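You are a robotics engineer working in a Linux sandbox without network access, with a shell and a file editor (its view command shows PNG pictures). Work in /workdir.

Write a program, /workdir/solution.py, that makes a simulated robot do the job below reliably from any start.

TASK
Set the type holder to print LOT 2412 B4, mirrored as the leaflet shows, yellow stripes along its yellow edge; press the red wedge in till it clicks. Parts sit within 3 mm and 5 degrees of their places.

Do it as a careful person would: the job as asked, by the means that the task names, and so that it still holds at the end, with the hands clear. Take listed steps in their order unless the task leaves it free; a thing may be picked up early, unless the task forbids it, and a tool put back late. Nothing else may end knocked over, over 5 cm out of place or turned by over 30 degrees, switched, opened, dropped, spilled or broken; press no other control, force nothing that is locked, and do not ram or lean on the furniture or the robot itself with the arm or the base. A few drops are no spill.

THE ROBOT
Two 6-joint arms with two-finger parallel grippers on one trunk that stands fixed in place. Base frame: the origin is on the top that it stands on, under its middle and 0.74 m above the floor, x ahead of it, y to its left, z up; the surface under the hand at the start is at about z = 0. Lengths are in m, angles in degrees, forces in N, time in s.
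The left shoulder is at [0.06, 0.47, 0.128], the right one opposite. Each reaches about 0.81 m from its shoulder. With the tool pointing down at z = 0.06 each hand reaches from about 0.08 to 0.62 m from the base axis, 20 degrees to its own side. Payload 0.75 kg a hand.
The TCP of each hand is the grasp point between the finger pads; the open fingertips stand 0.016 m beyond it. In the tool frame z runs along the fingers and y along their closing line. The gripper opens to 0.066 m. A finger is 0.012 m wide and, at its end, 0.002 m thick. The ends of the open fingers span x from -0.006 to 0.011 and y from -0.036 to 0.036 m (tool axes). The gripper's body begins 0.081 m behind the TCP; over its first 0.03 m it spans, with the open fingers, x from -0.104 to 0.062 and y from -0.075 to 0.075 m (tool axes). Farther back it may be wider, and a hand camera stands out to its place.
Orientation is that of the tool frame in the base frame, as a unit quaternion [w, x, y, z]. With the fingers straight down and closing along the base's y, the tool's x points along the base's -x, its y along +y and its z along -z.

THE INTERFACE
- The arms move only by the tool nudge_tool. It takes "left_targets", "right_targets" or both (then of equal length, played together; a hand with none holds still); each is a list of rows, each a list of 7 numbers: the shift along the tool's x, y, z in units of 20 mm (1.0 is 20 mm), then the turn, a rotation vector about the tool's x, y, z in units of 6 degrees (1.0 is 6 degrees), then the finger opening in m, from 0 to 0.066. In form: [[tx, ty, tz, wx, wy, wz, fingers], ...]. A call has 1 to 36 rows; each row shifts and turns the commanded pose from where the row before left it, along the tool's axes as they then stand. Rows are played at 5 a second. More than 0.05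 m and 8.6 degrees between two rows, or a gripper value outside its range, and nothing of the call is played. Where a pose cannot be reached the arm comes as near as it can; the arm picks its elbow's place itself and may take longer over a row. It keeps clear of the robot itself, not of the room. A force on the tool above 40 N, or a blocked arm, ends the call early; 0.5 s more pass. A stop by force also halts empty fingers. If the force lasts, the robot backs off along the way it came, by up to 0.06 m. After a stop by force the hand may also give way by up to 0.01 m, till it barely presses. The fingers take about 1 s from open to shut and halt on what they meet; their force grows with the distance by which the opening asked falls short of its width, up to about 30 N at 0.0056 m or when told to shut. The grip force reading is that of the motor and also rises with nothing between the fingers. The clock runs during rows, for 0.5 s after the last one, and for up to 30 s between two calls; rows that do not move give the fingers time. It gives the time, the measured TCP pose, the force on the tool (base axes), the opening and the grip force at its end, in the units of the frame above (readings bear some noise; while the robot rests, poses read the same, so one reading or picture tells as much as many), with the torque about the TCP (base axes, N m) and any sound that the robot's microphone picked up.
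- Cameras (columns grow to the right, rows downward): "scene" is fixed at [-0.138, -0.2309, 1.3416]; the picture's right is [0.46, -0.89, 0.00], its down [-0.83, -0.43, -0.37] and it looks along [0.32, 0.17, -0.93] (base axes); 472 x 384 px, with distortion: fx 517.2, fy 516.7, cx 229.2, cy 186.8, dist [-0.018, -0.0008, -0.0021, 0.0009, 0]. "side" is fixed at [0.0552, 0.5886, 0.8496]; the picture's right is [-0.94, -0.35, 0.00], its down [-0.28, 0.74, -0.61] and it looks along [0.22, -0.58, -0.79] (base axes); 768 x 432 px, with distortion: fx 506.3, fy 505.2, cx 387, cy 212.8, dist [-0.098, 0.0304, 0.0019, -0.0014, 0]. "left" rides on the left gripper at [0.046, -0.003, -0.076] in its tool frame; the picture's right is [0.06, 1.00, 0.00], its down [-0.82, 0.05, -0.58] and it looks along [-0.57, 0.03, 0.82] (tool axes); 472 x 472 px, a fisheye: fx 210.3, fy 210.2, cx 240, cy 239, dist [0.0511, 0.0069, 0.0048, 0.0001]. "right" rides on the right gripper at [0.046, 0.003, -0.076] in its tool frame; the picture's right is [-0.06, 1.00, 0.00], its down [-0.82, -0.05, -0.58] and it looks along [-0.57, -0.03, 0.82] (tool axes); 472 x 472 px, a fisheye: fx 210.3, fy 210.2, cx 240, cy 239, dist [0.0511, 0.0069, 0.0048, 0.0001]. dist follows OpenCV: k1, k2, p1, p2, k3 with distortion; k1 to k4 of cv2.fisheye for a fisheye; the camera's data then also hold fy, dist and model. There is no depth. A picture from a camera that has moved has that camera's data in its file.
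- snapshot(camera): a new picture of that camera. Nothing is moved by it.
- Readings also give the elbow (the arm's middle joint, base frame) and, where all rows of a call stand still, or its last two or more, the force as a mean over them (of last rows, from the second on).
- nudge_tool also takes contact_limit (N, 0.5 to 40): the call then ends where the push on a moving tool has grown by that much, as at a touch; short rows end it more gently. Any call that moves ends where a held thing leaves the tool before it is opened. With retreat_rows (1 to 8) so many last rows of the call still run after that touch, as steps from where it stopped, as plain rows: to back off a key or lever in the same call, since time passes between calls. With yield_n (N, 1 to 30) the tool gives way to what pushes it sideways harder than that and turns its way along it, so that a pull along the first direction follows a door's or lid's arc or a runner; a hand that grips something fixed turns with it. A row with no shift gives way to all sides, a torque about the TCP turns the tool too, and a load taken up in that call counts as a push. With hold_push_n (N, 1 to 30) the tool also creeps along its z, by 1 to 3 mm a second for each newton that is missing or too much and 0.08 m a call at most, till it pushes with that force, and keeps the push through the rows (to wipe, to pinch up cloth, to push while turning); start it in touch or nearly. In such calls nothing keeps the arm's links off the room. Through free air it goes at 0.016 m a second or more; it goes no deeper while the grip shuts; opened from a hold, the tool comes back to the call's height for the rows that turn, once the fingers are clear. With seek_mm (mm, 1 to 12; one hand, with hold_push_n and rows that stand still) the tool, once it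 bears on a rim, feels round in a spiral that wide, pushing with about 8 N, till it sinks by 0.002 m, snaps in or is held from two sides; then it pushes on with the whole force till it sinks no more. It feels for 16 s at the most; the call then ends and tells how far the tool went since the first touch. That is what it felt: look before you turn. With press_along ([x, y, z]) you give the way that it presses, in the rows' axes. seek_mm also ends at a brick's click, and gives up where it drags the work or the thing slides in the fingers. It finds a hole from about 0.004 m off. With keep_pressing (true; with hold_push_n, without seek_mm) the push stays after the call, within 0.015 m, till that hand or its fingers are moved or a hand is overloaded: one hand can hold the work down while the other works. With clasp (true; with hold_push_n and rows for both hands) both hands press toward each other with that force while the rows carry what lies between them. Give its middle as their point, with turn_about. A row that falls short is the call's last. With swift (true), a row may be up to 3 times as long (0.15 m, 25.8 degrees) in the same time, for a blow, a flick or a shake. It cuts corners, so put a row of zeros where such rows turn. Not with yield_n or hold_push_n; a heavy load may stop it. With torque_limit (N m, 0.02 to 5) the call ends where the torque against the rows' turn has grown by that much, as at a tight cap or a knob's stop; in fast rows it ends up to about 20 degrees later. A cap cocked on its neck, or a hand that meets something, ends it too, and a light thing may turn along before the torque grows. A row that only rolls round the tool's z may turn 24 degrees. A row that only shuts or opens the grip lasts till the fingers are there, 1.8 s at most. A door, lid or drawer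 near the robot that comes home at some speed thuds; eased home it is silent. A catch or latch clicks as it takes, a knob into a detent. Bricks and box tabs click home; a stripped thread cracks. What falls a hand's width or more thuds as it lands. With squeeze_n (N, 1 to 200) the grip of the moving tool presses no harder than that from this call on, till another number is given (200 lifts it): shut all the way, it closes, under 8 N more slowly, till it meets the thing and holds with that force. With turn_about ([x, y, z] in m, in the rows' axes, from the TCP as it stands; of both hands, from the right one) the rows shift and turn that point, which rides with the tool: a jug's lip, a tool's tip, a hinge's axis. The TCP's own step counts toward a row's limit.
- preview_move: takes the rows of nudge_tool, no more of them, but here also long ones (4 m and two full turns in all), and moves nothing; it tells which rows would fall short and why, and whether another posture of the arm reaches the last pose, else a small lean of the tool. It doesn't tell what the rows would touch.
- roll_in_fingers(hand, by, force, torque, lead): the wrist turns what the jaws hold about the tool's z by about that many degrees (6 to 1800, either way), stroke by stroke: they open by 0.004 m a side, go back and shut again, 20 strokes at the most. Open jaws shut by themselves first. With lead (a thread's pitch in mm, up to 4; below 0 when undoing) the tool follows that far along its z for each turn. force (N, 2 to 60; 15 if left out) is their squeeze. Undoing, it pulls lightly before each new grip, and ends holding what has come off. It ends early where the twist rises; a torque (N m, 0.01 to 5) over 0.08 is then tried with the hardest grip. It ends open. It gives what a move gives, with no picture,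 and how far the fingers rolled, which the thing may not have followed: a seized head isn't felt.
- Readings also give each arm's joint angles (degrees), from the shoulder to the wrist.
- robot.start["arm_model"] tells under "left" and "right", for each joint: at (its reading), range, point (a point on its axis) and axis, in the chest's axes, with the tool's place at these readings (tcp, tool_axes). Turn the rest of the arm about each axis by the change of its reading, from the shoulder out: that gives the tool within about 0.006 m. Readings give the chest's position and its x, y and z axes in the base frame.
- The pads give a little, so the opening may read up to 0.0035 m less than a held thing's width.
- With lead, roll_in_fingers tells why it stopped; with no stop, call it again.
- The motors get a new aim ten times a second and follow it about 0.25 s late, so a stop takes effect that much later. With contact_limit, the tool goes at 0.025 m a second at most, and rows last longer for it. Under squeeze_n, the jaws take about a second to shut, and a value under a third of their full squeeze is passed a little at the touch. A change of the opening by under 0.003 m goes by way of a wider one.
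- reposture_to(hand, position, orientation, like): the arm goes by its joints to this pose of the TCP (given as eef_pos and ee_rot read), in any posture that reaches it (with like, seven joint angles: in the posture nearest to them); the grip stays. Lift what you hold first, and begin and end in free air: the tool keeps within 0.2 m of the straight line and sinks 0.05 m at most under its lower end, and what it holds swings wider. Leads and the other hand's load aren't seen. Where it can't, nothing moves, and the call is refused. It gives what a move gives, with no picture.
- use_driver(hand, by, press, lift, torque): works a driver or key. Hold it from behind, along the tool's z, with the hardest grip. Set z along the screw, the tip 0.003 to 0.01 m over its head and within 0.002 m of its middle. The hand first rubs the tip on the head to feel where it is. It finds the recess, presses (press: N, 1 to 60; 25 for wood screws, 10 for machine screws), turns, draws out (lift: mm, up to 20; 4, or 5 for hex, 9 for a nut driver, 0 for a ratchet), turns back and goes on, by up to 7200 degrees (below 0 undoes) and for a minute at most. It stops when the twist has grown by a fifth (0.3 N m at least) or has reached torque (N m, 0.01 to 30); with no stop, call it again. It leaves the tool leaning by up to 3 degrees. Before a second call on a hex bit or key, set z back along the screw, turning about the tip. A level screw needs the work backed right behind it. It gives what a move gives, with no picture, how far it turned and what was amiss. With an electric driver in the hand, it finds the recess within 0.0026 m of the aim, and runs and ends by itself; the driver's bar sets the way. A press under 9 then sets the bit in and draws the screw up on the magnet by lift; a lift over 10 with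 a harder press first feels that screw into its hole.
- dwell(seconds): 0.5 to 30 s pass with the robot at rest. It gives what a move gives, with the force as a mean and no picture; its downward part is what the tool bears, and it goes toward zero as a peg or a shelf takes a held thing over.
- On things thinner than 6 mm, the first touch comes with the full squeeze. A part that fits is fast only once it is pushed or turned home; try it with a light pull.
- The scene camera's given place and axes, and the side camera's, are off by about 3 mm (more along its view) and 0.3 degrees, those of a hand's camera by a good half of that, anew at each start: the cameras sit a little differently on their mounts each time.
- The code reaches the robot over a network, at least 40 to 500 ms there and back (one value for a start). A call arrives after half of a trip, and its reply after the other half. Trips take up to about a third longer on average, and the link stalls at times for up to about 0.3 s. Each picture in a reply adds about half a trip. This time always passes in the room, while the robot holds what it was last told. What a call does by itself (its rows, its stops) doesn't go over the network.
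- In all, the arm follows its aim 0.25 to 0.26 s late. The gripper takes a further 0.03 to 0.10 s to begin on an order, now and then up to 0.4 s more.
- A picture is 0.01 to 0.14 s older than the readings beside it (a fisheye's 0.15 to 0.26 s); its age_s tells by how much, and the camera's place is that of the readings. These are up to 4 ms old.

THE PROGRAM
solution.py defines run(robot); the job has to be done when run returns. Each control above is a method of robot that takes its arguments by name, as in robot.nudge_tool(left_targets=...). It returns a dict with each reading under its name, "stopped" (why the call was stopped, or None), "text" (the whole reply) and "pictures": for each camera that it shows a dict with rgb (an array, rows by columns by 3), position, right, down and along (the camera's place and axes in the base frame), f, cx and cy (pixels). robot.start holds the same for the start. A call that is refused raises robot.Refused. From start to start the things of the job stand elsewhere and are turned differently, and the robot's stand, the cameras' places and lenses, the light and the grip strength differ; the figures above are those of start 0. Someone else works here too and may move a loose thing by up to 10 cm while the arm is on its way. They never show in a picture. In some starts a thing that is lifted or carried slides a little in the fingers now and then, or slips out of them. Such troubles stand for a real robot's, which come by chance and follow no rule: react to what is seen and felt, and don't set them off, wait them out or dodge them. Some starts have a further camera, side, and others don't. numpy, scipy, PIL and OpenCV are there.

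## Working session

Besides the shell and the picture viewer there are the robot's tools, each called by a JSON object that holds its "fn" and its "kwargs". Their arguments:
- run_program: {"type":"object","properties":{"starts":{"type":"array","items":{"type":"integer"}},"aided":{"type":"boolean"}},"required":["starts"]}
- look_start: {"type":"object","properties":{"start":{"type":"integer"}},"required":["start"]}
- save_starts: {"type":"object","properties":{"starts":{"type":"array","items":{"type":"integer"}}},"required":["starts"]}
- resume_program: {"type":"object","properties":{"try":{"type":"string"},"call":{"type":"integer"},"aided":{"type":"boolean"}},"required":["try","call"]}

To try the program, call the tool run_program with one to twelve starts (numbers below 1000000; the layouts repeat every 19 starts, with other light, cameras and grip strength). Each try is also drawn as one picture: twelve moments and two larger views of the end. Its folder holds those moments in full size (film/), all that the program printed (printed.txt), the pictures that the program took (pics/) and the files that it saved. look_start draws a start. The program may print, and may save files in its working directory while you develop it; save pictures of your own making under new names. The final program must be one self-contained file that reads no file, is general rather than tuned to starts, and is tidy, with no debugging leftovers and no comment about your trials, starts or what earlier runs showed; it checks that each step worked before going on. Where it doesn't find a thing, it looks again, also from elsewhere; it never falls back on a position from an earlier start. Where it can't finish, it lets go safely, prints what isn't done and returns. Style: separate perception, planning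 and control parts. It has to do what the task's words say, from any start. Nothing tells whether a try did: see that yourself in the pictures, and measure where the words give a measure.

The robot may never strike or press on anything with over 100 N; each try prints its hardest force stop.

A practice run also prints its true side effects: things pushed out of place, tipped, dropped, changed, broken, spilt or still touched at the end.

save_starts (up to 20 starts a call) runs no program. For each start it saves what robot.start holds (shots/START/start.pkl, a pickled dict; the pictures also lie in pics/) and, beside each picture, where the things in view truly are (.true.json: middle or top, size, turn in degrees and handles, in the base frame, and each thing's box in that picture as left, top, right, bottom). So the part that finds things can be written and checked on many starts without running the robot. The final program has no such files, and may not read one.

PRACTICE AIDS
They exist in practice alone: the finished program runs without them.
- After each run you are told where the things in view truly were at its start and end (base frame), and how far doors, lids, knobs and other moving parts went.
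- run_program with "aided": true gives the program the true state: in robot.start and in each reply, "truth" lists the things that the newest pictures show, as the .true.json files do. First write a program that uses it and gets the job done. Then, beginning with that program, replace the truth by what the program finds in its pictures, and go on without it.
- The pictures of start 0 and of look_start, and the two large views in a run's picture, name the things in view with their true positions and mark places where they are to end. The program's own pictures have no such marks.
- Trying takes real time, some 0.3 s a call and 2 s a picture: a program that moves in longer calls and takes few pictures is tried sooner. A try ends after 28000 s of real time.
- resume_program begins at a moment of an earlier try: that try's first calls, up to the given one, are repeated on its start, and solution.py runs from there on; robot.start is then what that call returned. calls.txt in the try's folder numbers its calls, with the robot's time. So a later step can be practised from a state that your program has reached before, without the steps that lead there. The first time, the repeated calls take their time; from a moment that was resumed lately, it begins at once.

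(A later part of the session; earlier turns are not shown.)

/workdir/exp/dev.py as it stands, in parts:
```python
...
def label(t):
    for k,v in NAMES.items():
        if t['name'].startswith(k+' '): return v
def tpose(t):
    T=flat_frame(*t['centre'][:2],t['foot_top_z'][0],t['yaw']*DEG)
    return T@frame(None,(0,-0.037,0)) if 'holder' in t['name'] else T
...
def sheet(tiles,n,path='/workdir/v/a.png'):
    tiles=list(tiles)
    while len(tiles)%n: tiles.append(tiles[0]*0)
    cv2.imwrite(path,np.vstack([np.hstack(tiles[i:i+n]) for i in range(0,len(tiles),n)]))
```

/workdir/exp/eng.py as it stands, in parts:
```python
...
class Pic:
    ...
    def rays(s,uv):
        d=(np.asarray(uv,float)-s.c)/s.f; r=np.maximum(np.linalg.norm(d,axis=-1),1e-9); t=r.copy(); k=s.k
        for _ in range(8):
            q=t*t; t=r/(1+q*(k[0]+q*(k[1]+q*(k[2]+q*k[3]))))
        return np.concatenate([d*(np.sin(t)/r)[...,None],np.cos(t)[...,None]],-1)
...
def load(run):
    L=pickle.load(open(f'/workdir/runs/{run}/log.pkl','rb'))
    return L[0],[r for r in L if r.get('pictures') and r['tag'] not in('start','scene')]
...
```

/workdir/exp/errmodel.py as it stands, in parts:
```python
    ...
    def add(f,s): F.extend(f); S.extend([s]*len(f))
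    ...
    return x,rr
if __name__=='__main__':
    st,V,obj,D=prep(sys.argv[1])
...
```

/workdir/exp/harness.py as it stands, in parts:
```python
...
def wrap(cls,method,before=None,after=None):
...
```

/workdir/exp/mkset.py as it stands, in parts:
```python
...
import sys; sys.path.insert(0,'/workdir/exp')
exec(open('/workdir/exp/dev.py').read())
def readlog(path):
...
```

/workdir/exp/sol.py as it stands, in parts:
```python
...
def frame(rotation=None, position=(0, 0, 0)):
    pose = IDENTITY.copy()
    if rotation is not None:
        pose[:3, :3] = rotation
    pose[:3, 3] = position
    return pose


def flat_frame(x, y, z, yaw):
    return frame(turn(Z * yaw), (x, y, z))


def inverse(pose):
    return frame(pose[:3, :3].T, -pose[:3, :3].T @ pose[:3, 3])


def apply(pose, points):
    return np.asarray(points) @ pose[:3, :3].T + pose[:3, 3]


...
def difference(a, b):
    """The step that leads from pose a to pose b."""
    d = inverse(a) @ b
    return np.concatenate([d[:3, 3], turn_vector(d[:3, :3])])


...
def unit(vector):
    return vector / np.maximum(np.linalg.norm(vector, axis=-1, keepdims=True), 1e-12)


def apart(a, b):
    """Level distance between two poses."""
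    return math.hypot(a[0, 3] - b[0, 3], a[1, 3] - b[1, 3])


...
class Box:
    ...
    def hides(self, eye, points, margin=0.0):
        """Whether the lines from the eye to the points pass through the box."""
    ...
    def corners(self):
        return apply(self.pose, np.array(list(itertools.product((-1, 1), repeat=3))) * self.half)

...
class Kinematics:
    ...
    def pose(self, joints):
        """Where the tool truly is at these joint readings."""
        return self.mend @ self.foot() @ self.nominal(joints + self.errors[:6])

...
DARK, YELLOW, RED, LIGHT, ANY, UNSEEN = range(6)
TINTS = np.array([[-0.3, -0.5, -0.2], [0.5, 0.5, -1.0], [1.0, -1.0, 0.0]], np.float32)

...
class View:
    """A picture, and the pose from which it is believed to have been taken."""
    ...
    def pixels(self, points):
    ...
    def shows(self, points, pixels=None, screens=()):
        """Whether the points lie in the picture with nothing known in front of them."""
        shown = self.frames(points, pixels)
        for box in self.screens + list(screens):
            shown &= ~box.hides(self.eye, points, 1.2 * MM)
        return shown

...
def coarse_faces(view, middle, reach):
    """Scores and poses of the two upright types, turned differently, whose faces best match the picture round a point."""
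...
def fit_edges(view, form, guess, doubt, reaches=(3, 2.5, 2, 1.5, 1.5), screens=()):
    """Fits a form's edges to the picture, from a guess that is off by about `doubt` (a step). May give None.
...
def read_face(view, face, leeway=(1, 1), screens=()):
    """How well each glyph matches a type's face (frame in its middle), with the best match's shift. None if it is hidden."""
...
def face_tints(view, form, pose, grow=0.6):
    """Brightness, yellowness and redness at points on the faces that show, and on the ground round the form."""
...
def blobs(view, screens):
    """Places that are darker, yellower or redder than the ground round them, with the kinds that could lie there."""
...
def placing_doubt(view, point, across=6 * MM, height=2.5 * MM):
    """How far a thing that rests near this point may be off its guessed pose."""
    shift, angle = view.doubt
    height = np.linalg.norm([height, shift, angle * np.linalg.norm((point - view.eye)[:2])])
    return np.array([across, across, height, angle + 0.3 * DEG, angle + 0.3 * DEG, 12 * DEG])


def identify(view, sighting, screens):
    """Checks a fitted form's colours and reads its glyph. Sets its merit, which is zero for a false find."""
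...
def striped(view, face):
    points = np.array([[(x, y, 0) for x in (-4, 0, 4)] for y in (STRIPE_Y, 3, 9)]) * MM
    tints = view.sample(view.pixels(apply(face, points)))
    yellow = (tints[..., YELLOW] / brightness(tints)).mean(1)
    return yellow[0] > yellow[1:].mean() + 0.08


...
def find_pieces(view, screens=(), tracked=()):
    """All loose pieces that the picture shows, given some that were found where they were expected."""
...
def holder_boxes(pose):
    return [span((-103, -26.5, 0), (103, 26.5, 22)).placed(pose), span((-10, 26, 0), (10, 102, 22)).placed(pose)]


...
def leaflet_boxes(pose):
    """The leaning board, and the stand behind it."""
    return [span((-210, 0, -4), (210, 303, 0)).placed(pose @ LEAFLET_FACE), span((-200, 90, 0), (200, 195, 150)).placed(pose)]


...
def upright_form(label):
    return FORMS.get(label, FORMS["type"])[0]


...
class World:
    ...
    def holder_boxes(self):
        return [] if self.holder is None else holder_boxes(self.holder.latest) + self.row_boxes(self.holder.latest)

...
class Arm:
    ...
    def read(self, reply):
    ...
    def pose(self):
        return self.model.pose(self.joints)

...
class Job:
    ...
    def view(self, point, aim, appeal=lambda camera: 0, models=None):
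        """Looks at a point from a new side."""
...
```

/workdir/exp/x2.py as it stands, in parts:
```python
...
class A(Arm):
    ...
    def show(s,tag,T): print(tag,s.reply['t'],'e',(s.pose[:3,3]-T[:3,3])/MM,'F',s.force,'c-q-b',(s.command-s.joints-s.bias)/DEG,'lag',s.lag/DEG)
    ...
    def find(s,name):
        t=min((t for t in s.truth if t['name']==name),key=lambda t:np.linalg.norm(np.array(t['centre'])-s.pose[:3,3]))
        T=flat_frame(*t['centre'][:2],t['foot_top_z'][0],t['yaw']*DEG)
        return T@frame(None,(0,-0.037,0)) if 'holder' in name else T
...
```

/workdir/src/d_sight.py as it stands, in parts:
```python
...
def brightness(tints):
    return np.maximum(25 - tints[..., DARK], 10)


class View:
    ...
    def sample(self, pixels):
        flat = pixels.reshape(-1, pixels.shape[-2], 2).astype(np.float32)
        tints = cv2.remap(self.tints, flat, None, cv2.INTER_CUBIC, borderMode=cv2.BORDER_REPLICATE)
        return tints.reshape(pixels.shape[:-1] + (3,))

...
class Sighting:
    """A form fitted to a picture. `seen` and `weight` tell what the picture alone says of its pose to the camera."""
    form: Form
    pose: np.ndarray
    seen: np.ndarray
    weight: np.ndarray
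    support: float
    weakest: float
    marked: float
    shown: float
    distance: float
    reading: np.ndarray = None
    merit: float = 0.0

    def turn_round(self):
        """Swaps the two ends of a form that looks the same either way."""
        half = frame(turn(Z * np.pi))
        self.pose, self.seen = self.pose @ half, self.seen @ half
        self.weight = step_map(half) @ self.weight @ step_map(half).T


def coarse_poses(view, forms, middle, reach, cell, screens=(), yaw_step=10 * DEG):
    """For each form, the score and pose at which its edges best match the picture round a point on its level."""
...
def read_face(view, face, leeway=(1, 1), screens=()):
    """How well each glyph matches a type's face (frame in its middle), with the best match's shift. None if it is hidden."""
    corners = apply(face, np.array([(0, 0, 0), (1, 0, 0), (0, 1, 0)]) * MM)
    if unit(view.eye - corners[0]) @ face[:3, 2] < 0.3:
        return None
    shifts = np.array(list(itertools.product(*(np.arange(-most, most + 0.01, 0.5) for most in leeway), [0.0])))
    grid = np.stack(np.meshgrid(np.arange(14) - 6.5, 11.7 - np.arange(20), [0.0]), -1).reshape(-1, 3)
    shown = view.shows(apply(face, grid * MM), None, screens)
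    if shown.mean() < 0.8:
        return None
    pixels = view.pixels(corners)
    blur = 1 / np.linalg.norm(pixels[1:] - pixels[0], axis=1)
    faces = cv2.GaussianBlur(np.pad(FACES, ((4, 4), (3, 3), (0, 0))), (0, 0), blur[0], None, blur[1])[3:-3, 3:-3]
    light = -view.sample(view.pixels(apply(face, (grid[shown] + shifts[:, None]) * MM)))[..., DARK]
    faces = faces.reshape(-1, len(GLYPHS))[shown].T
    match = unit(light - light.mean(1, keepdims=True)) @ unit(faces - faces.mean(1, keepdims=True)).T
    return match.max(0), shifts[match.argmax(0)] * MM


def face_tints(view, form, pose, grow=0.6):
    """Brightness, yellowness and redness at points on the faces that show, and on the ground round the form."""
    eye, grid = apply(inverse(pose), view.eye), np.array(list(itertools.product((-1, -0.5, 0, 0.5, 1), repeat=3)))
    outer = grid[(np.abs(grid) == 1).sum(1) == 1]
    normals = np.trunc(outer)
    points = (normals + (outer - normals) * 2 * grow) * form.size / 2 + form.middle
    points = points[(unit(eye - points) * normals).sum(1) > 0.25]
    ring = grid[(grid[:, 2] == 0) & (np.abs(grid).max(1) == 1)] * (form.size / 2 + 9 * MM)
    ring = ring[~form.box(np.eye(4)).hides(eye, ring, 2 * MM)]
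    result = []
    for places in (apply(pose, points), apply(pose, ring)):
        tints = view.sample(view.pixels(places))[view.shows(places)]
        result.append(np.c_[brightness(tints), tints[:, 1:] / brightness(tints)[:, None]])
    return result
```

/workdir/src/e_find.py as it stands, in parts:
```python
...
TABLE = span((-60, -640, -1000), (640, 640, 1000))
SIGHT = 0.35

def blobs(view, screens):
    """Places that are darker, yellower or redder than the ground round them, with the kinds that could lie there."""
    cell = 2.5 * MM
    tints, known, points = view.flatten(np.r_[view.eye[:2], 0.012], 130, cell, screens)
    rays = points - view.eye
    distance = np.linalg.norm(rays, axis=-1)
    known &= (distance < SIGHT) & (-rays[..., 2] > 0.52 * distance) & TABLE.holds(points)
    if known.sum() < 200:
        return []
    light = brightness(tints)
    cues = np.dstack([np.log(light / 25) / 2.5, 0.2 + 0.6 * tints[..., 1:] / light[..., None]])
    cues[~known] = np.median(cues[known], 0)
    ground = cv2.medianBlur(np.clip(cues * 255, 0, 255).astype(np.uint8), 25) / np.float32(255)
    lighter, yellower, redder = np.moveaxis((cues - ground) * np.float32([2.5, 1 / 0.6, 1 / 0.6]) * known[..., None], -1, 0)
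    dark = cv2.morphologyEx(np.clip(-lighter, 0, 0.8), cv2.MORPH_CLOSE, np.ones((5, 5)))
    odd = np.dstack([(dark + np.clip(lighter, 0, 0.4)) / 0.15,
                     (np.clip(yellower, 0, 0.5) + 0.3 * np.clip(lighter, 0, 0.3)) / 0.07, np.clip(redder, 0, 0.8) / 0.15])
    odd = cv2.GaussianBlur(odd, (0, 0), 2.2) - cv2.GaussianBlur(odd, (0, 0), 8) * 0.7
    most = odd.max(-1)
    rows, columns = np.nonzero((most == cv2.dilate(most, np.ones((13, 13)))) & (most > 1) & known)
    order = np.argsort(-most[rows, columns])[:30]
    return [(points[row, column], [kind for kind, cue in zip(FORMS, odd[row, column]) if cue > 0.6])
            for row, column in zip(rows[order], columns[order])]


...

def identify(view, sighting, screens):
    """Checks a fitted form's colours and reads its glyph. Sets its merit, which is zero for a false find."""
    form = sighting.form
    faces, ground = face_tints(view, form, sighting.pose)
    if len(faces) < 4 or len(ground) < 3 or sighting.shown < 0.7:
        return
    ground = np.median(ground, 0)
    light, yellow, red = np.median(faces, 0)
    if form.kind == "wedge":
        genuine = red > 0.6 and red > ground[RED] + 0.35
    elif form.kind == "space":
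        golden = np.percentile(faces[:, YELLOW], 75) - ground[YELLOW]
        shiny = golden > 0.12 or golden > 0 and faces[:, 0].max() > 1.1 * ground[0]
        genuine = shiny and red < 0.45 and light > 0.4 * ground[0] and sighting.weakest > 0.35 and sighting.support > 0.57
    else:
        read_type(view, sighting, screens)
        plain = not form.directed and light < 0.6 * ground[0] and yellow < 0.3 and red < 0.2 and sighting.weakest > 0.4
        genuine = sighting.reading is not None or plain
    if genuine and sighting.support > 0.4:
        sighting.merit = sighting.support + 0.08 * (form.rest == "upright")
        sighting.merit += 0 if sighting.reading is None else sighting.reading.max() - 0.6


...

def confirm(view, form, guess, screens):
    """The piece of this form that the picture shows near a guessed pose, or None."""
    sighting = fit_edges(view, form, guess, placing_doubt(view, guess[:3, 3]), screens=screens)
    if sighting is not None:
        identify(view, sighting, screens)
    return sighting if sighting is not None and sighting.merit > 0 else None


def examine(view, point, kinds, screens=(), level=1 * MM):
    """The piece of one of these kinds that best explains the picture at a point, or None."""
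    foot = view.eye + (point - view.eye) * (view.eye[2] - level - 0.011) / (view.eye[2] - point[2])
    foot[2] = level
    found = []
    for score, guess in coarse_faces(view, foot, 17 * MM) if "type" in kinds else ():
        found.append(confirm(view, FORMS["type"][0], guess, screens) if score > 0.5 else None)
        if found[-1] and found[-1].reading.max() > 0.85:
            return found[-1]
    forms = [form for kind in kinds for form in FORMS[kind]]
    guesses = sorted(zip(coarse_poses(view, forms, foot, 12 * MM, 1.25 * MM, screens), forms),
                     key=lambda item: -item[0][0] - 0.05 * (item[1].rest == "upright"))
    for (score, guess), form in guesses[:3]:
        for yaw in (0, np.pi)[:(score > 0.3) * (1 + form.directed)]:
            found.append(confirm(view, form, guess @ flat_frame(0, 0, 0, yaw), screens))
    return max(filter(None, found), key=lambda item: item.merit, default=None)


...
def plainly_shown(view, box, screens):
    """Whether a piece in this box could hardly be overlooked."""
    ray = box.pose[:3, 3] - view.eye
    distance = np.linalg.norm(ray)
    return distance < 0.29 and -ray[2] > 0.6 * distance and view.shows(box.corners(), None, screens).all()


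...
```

```bash
cd /workdir; cat > exp/t11.py <<'E'
# detector on the truth-calibrated sets
import sys,multiprocessing as mp
exec(open('/workdir/exp/dev.py').read())
cv2.setNumThreads(1)
def tform(t): return HOLDER if 'holder' in t['name'] else FORMS['type'][1] if t['tilt']>45 else upright_form(label(t))
def mkview(S,d):
    v=View(d['pic'],d['T'],(1*MM,.25*DEG),d['M'],d['w']); v.screens=leaflet_boxes(S['leaflet']@frame(None,-8*MM*Y))+POLE+ARM_FEET+[WALL]
    return v,holder_boxes([tpose(t) for t in S['ALL'] if 'holder' in t['name']][0])
def crop(v,d,c,text):
    u=v.pixels(c[None])[0]; k=np.linalg.norm(c-v.eye)/.25*3.2; A=np.array([[k,0,80-k*u[0]],[0,k,80-k*u[1]]]); im=cv2.warpAffine(d['pic']['rgb'][...,::-1].copy(),A,(160,160),flags=cv2.INTER_CUBIC)
    for j,t in enumerate(text): cv2.putText(im,t,(2,11+11*j if j<1 else 156),0,.38,(255,0,0),1)
    return im
def lab(q): return (GLYPHS[q.reading.argmax()] if q.reading is not None else q.form.kind)+('' if q.form.rest=='upright' else ':'+q.form.rest)
def work(f):
    S=pickle.load(open(f,'rb')); out=[]; tag=f.split('start')[1][:-4]; T0=time.process_time(); n=0
    for j,d in enumerate(S['D'][:36]):
        v,sc=mkview(S,d); F=find_pieces(v,sc); used=set(); n+=1
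        for t in S['ALL']:
            if not label(t): continue
            T=tpose(t); form=tform(t); m=[s for s in F if apart(s.pose,T)<0.014]; c=T[:3,3]+Z*.01; r=np.linalg.norm(c-v.eye); el=np.degrees(np.arcsin((v.eye-c)[2]/r))
            vis=v.shows(form.box(T).corners(),None,sc).all() and r<.32 and el>40
            if m:
                q=m[0]; used.add(id(q)); good=q.form is form and (lab(q)==label(t) or form.rest!='upright'); e=difference(T,q.pose)
                if not form.directed: e[5]=wrap(2*e[5])/2
                out.append(('ok' if good else 'wrong',tag,j+1,label(t),lab(q),r,el,q.merit,vis,e,None if good else crop(v,d,c,[f'{tag}/{j+1} {label(t)}>{lab(q)}',f'r{r:.2f} e{el:.0f} m{q.merit:.2f}'])))
            elif vis: out.append(('miss',tag,j+1,label(t),'',r,el,0,vis,None,crop(v,d,c,[f'{tag}/{j+1} MISS {label(t)}',f'r{r:.2f} e{el:.0f}'])))
        for q in F:
            if id(q) not in used: c=q.pose[:3,3]+.01*Z; out.append(('false',tag,j+1,'',lab(q),q.distance,0,q.merit,True,None,crop(v,d,c,[f'{tag}/{j+1} FALSE {lab(q)}',f'r{q.distance:.2f} m{q.merit:.2f} {c[0]:.2f},{c[1]:.2f}'])))
    return out,(time.process_time()-T0)/n
if __name__=='__main__':
    files=sorted(glob.glob('/workdir/exp/set_*.pkl'))
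    if len(sys.argv)>1: files=[f for f in files if any(a in f for a in sys.argv[1:])]
    with mp.Pool(2) as p: Rr=p.map(work,files,1)
    O=[o for r in Rr for o in r[0]]; print('time',[round(r[1],2) for r in Rr])
    for vis in(True,False): print('plain' if vis else 'marginal',{k:sum(o[0]==k and o[8]==vis for o in O) for k in('ok','wrong','miss','false')})
    for k in('type','space','wedge'):
        E=np.array([np.r_[o[9][[0,1,2]]/MM,o[9][5]/DEG,o[7]] for o in O if o[0]=='ok' and (o[3]==k or k=='type' and len(o[3])==1)]); print(k,len(E),'mean',E.mean(0),'sd',E.std(0),'min merit',np.percentile(E[:,4],[0,10]))
    T=[o[-1] for o in sorted(O,key=lambda o:(not o[8],o[0])) if o[-1] is not None]; sheet(T[:63],9)
E
python3 exp/t11.py
```

```text
time [1.48, 1.5, 1.44, 1.33]
plain {'ok': np.int64(182), 'wrong': np.int64(3), 'miss': np.int64(17), 'false': 5}
marginal {'ok': np.int64(72), 'wrong': np.int64(27), 'miss': np.int64(0), 'false': 0}
type 196 mean [ 0.2   0.05 -0.61 -0.01  1.07] sd [1.53 1.45 1.92 1.84 0.12] min merit [0.73 0.89]
space 49 mean [ 0.11 -0.14  0.66  0.17  0.86] sd [0.77 1.15 0.56 1.   0.05] min merit [0.71 0.77]
wedge 9 mean [ 0.24  0.17  0.65 -0.04  0.87] sd [0.28 0.7  0.47 1.29 0.04] min merit [0.82 0.83]
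```

View /workdir/v/a.png

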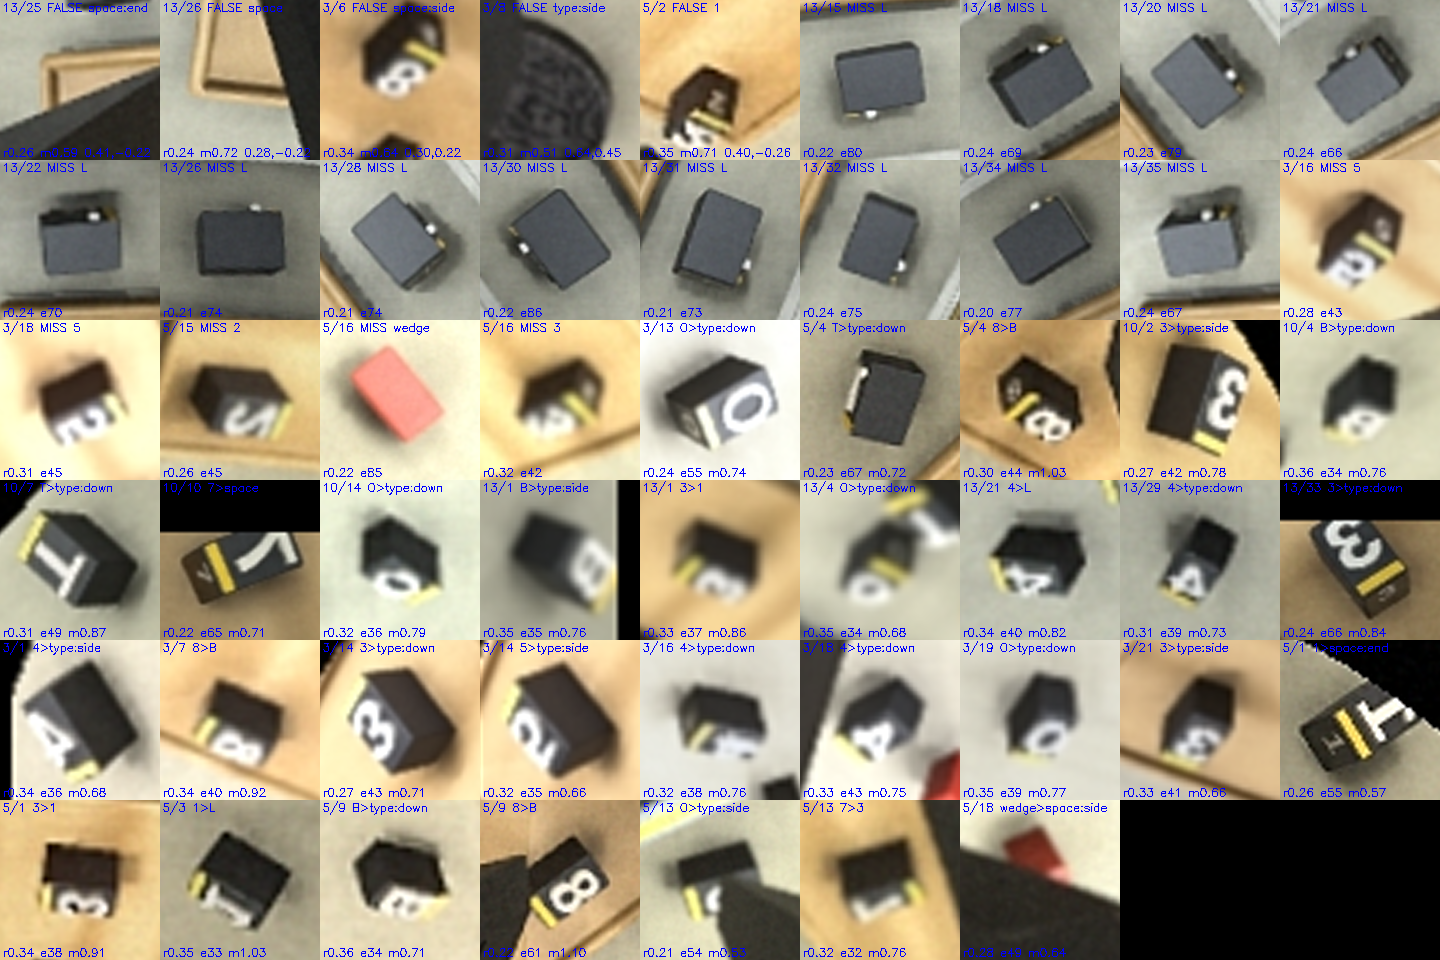

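```bash
cd /workdir; cat > exp/t12.py <<'E'
src=open('/workdir/exp/t11.py').read(); exec(src[:src.index('def work')])
CASES={'13':[(15,'L'),(18,'L'),(22,'L'),(26,'L'),(35,'L'),(21,'4'),(29,'4')],'3':[(16,'5'),(18,'5'),(13,'O'),(14,'3'),(14,'5'),(18,'4')],'5':[(15,'2'),(16,'wedge'),(16,'3'),(4,'T'),(4,'8'),(9,'8')],'10':[(2,'3'),(7,'T'),(14,'O')]}
ALLR=[]
for tag,cs in CASES.items():
    S=pickle.load(open(f'exp/set_009_start{tag}.pkl','rb'))
    for j,l in cs:
        d=S['D'][j-1]; v,sc=mkview(S,d); B=blobs(v,sc)
        for t in S['ALL']:
            T=tpose(t); c=T[:3,3]+.01*Z
            if label(t)!=l or np.linalg.norm(c-v.eye)>.35 or not v.shows(c[None])[0]: continue
            form=tform(t); b=min(B,key=lambda b:np.linalg.norm(b[0]-c)); q=fit_edges(v,form,T,placing_doubt(v,c),screens=sc); fc,gr=face_tints(v,form,q.pose); identify(v,q,sc)
            msg=f"{tag}/{j} {l} blob {np.linalg.norm(b[0]-c)/MM:.0f} {b[1]} sup {q.support:.2f} {q.weakest:.2f} merit {q.merit:.2f} e {difference(T,q.pose)[[0,1,2,5]]/[MM,MM,MM,DEG]} f {np.median(fc,0)} g {np.median(gr,0)}"
            if form.directed:
                F=q.pose@frame(None,2*form.middle); rd=read_face(v,F); msg+=f" read {rd and (GLYPHS[rd[0].argmax()],rd[0].max().round(2))} str {striped(v,F)} faces {[(round(float(a),2),round(difference(T,g)[5]/DEG)) for a,g in coarse_faces(v,T[:3,3],.017)]}"
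            print(msg.replace('np.float32','').replace('np.float64',''))
    for d in S['D'][:36]:
        v,sc=mkview(S,d)
        for t in S['ALL']:
            if not label(t) or len(label(t))>1 or t['tilt']: continue
            T=tpose(t); r=np.linalg.norm(T[:3,3]-v.eye)
            if r<.35 and v.shows(FORMS['type'][0].box(T).corners(),None,sc).all():
                row=[]
                for h in(20.4,21,21.5,22,22.5):
                    rd=read_face(v,T@frame(None,Z*h*MM)); g=GLYPHS.index(label(t))
                    if rd: row.append((rd[0][g],rd[0][g]-np.delete(rd[0],g).max()))
                if len(row)==5: ALLR.append((np.degrees(np.arcsin((v.eye[2]-.02)/r)),row))
for lo,hi in((25,42),(42,55),(55,90)):
    A=np.array([r for e,r in ALLR if lo<e<=hi]); print(hi,len(A),'score',A[...,0].mean(0),'min',A[...,0].min(0),'wrong',(A[...,1]<0).sum(0))
E
python3 exp/t12.py
```

```text
13/15 L blob 5 ['type'] sup 0.76 0.69 merit 0.00 e [ 0.7   0.12 -0.23 -4.49] f [118.66  -0.07  -0.04] g [190.88   0.07  -0.01]
13/18 L blob 10 ['type'] sup 0.75 0.50 merit 0.00 e [  0.53   0.23  -0.25 178.65] f [107.78  -0.07  -0.03] g [172.55   0.07  -0.01]
13/22 L blob 12 ['type'] sup 0.66 0.10 merit 0.00 e [ -0.28  -0.2    0.74 177.48] f [98.46 -0.   -0.03] g [171.53   0.07  -0.01]
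13/26 L blob 3 ['type'] sup 0.82 0.75 merit 0.00 e [ 0.51  0.29 -0.69 -1.72] f [85.26 -0.05 -0.03] g [130.62   0.09  -0.  ]
13/35 L blob 14 ['type'] sup 0.67 0.41 merit 0.67 e [  1.38  -0.36  -0.47 178.59] f [118.63  -0.04  -0.04] g [202.21   0.06  -0.01]
13/21 4 blob 10 ['type'] sup 0.73 0.55 merit 1.13 e [-0.06  0.15 -0.09 -0.16] f [73.14  0.05 -0.01] g [198.22   0.07  -0.01] read ('4', (0.92)) str True faces [(0.79, -5), (0.58, 155)]
13/21 4 blob 9 ['type'] sup 0.76 0.64 merit 1.00 e [-1.   -0.08  0.61 -0.4 ] f [77.46  0.05 -0.02] g [199.56   0.07  -0.01] read ('4', (0.76)) str True faces [(0.77, -3), (0.55, 157)]
13/29 4 blob 10 ['type'] sup 0.71 0.38 merit 1.14 e [-0.12 -1.77 -1.1  -0.42] f [69.39  0.05 -0.01] g [176.29   0.08  -0.01] read ('4', (0.95)) str True faces [(0.74, -5), (0.56, 155)]
13/29 4 blob 12 ['type'] sup 0.72 0.57 merit 1.09 e [-0.29 -1.51 -0.28 -0.37] f [73.79  0.   -0.01] g [182.02   0.08  -0.01] read ('4', (0.89)) str True faces [(0.73, 17), (0.53, -33)]
3/16 5 blob 9 ['type'] sup 0.67 0.42 merit 0.00 e [-0.34  0.86 -0.4   0.64] f [84.68  0.22  0.14] g [223.9    0.28   0.13] read ('5', (0.63)) str True faces [(0.74, 0), (0.57, -150)]
3/18 5 blob 4 ['type', 'wedge'] sup 0.57 0.25 merit 0.00 e [-0.96 -0.33  0.07  2.15] f [118.19   0.18   0.11] g [264.59   0.21   0.03] read ('5', (0.55)) str True faces [(0.44, -10), (0.44, -100)]
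3/13 O blob 11 ['type'] sup 0.57 0.33 merit 0.00 e [ 0.68  0.29 -0.67 -1.17] f [128.89   0.09   0.02] g [258.94   0.05   0.01] read ('O', (0.89)) str False faces [(0.4, 1), (0.34, -99)]
3/14 3 blob 7 ['type'] sup 0.63 0.32 merit 0.82 e [ 0.11 -0.31 -0.5   0.59] f [83.83  0.11  0.11] g [251.87   0.27   0.1 ] read ('3', (0.71)) str True faces [(0.72, 10), (0.56, -40)]
3/14 5 blob 3 ['type'] sup 0.61 0.34 merit 0.00 e [-0.12 -0.28 -0.29  1.32] f [84.06  0.13  0.1 ] g [247.94   0.27   0.12] read ('5', (0.66)) str True faces [(0.64, -10), (0.57, 40)]
3/18 4 blob 11 ['type'] sup 0.72 0.51 merit 1.09 e [-0.08 -0.29 -0.81 -1.66] f [97.78  0.03  0.01] g [241.5    0.08   0.02] read ('4', (0.89)) str True faces [(0.76, 13), (0.55, -37)]
5/15 2 blob 7 ['type'] sup 0.55 0.19 merit 0.90 e [-0.62 -0.62 -0.67 -1.9 ] f [85.62  0.21  0.1 ] g [226.1    0.34   0.12] read ('2', (0.87)) str True faces [(0.68, -69), (0.55, -179)]
5/15 2 blob 8 ['type'] sup 0.64 0.42 merit 1.07 e [ 0.09 -0.25 -0.37 -1.22] f [102.55   0.11   0.01] g [216.59   0.15   0.02] read ('2', (0.95)) str True faces [(0.79, 3), (0.63, -177)]
5/16 wedge blob 11 ['type', 'space', 'wedge'] sup 0.75 0.67 merit 0.00 e [-0.58  1.24  0.47  1.08] f [212.14   0.29   0.43] g [257.7    0.15   0.03]
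5/16 3 blob 6 ['type'] sup 0.63 0.14 merit 0.81 e [ 0.28 -0.46 -0.89  0.05] f [134.48   0.32   0.14] g [241.67   0.35   0.14] read ('3', (0.7)) str True faces [(0.74, 3), (0.6, -87)]
5/4 T blob 7 ['type'] sup 0.64 0.28 merit 0.00 e [  1.51  -0.03  -0.35 169.5 ] f [92.85  0.02  0.01] g [175.71   0.17   0.04]
5/4 8 blob 6 ['type'] sup 0.72 0.43 merit 1.03 e [ 0.01 -0.16 -0.23  1.52] f [77.48  0.29  0.13] g [174.79   0.42   0.22] read ('8', (0.83)) str True faces [(0.85, 0), (0.67, -80)]
5/9 8 blob 5 ['type'] sup 0.73 0.54 merit 1.10 e [ 0.09 -0.04  0.41  0.98] f [97.11  0.18  0.09] g [181.28   0.33   0.18] read ('8', (0.89)) str True faces [(0.79, -10), (0.58, 40)]
10/2 3 blob 4 ['type'] sup 0.71 0.35 merit 0.00 e [-1.    0.   -0.78 -1.32] f [71.44  0.16  0.08] g [229.41   0.35   0.13] read None str True faces [(0.83, 180), (0.64, 0)]
10/7 T blob 11 ['type'] sup 0.87 0.82 merit 0.00 e [ 0.07 -0.77 -0.35  0.02] f [66.9   0.08 -0.01] g [198.53   0.12  -0.  ] read ('T', (0.9)) str True faces [(0.87, -6), (0.56, 44)]
10/14 O blob 11 ['type'] sup 0.72 0.47 merit 0.00 e [ 0.55  0.32 -0.3   3.22] f [93.37  0.06 -0.02] g [246.89   0.09  -0.02] read ('O', (0.54)) str True faces [(0.69, 13), (0.53, 123)]
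42 70 score [0.78 0.81 0.82 0.81 0.81] min [0.57 0.61 0.61 0.56 0.46] wrong [10  5  5  6  6]
55 79 score [0.89 0.9  0.9  0.9  0.9 ] min [0.46 0.52 0.55 0.57 0.57] wrong [2 1 1 0 0]
90 38 score [0.96 0.96 0.96 0.96 0.96] min [0.91 0.92 0.91 0.92 0.91] wrong [0 0 0 0 0]
```

```bash
cd /workdir; python3 - <<'E'
def sub(f,a,b,n=1):
    s=open(f).read(); assert a in s,(f,a); open(f,'w').write(s.replace(a,b,n))
def cut(f,a,b,new):
    s=open(f).read(); i=s.index(a); j=len(s) if b is None else s.index(b,i); open(f,'w').write(s[:i]+new+s[j:])
f='/workdir/src/d_sight.py'
cut(f,'def face_tints',None,'''def colours(view, points):
    """Brightness, yellowness and redness at those of the points that show."""
    tints = view.sample(view.pixels(points))[view.shows(points)]
    return np.c_[brightness(tints), tints[:, 1:] / brightness(tints)[:, None]]


def face_colours(view, form, pose):
    """The colours on each face that shows, by the axis of its normal, and on the ground round the form."""
    eye, grid = apply(inverse(pose), view.eye), np.array(list(itertools.product((-1, -0.5, 0, 0.5, 1), repeat=3)))
    faces = {}
    for axis, normal in enumerate(np.diag(np.sign(eye))):
        points = (0.6 * grid[grid[:, axis] == 0] + normal) * form.size / 2 + form.middle
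        if unit(eye - points.mean(0)) @ normal > 0.25:
            faces[axis] = colours(view, apply(pose, points))
    ring = grid[(grid[:, 2] == 0) & (np.abs(grid).max(1) == 1)] * (form.size / 2 + 9 * MM)
    ring = ring[~form.box(IDENTITY).hides(eye, ring, 2 * MM)]
    return {axis: face for axis, face in faces.items() if len(face) > 8}, colours(view, apply(pose, ring))
''')
sub(f,"    merit: float = 0.0\n","    merit: float = 0.0\n    faced: bool = False\n")
sub(f,"    corners = apply(face, np.array([(0, 0, 0), (1, 0, 0), (0, 1, 0)]) * MM)\n    if unit(view.eye - corners[0]) @ face[:3, 2] < 0.3:\n        return None\n","    face = face @ frame(None, 1.1 * MM * Z)\n    corners = apply(face, np.array([(0, 0, 0), (1, 0, 0), (0, 1, 0)]) * MM)\n")
f='/workdir/src/e_find.py'
sub(f,"SIGHT = 0.35","SIGHT = 0.33")
sub(f,"(-rays[..., 2] > 0.52 * distance)","(-rays[..., 2] > 0.6 * distance)")
sub(f,"    rows, columns = np.nonzero((most == cv2.dilate(most, np.ones((13, 13)))) & (most > 1) & known)","    known &= -rays[..., 2] > 0.7 * distance\n    rows, columns = np.nonzero((most == cv2.dilate(most, np.ones((13, 13)))) & (most > 1) & known)")
cut(f,'def identify','def confirm','''def mottle(face):
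    """How many times brighter a face's light parts are than its dark ones."""
    dark, light = np.percentile(face[:, 0], [15, 90])
    return light / dark


def identify(view, sighting, screens):
    """Checks a fitted form's colours and reads its glyph. Sets its merit, which is zero for a false find."""
    form = sighting.form
    faces, ground = face_colours(view, form, sighting.pose)
    if 2 not in faces or len(ground) < 3 or sighting.shown < 0.6 or sighting.support < 0.4:
        return
    light, yellow, red = np.array([np.median(face, 0) for face in faces.values()]).T
    ground = np.percentile(ground, 65, 0)
    even = mottle(faces[2]) < (1.8 if form.rest == "end" else 1.35)
    if form.kind == "wedge":
        genuine = even and (red > np.maximum(yellow, ground[RED] + 0.15)).all()
    elif form.kind == "space":
        golden = (yellow > ground[YELLOW] + 0.12) & (yellow > 1.3 * red)
        glaring = light > 1.1 * ground[0]
        genuine = even and (golden | glaring).all() and (golden.any() or sighting.weakest > 0.6) and sighting.weakest > 0.3
    elif form.directed:
        face = sighting.pose @ frame(None, 2 * form.middle)
        reading = read_face(view, face, screens=screens)
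        genuine = reading is not None and reading[0].max() > 0.7 and striped(view, face)
        sighting.reading = reading[0] if genuine else None
    else:
        genuine = even and light[-1] < 0.75 * ground[0] and yellow[-1] < max(0.12, ground[YELLOW] - 0.05) and sighting.weakest > 0.2
        slant = unit(view.eye - form.box(sighting.pose).pose[:3, 3]) @ sighting.pose[:3, 0]
        if form.rest != "down" and 0 in faces and abs(slant) > 0.45:
            sighting.faced = True
            if (mottle(faces[0]) > 1.45) != (slant > 0):
                sighting.turn_round()
    if genuine:
        sighting.merit = sighting.support + 0.08 * (form.rest == "upright")
        sighting.merit += 0 if sighting.reading is None else sighting.reading.max() - 0.6


def striped(view, face):
    """Whether a type's face is yellower at its foot than at its head."""
    points = np.array([[(x, y, 0) for x in (-4, 0, 4)] for y in (STRIPE_Y, 3, 9)]) * MM
    tints = view.sample(view.pixels(apply(face, points)))
    yellow = (tints[..., YELLOW] / brightness(tints)).mean(1)
    return yellow[0] > yellow[1:].mean() + 0.04


''')
sub(f,"    return max(filter(None, found), key=lambda item: item.merit, default=None)\n","    best = max(filter(None, found), key=lambda item: item.merit, default=None)\n    return best if best and best.shown > 0.85 else None\n")
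sub(f,"        if found[-1] and found[-1].reading.max() > 0.85:\n            return found[-1]\n    forms = [form for kind in kinds for form in FORMS[kind]]\n    guesses = sorted(zip(coarse_poses(view, forms, foot, 12 * MM, 1.25 * MM, screens), forms),\n                     key=lambda item: -item[0][0] - 0.05 * (item[1].rest == \"upright\"))\n    for (score, guess), form in guesses[:3]:\n        for yaw in (0, np.pi)[:(score > 0.3) * (1 + form.directed)]:\n            found.append(confirm(view, form, guess @ flat_frame(0, 0, 0, yaw), screens))\n",
'''    if not any(sighting and sighting.reading.max() > 0.85 for sighting in found):
        forms = [form for kind in kinds for form in FORMS[kind]]
        guesses = sorted(zip(coarse_poses(view, forms, foot, 12 * MM, 1.25 * MM, screens), forms), key=lambda item: -item[0][0])
        for rank, ((score, guess), form) in enumerate(guesses):
            if score > 0.3 and (rank < 3 or form.rest == "upright"):
                found += [confirm(view, form, guess @ flat_frame(0, 0, 0, yaw), screens) for yaw in (0, np.pi)[:1 + form.directed]]
''')
sub(f,"distance < 0.29 and -ray[2] > 0.6 * distance","distance < 0.29 and -ray[2] > 0.75 * distance")
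sub('/workdir/exp/t11.py',"r<.32 and el>40","r<.31 and el>48")
E
python3 exp/t11.py
```

```text
time [1.0, 1.03, 0.89, 0.87]
plain {'ok': np.int64(147), 'wrong': np.int64(2), 'miss': np.int64(2), 'false': 3}
marginal {'ok': np.int64(41), 'wrong': np.int64(1), 'miss': np.int64(0), 'false': 0}
type 151 mean [ 0.05 -0.15 -0.33 -0.36  1.08] sd [1.13 1.21 1.8  1.79 0.14] min merit [0.67 0.85]
space 33 mean [ 0.   -0.11  0.64  0.27  0.88] sd [0.49 0.61 0.52 0.74 0.04] min merit [0.77 0.82]
wedge 4 mean [0.01 0.44 1.04 0.37 0.85] sd [0.41 0.53 0.5  0.48 0.03] min merit [0.81 0.82]
```

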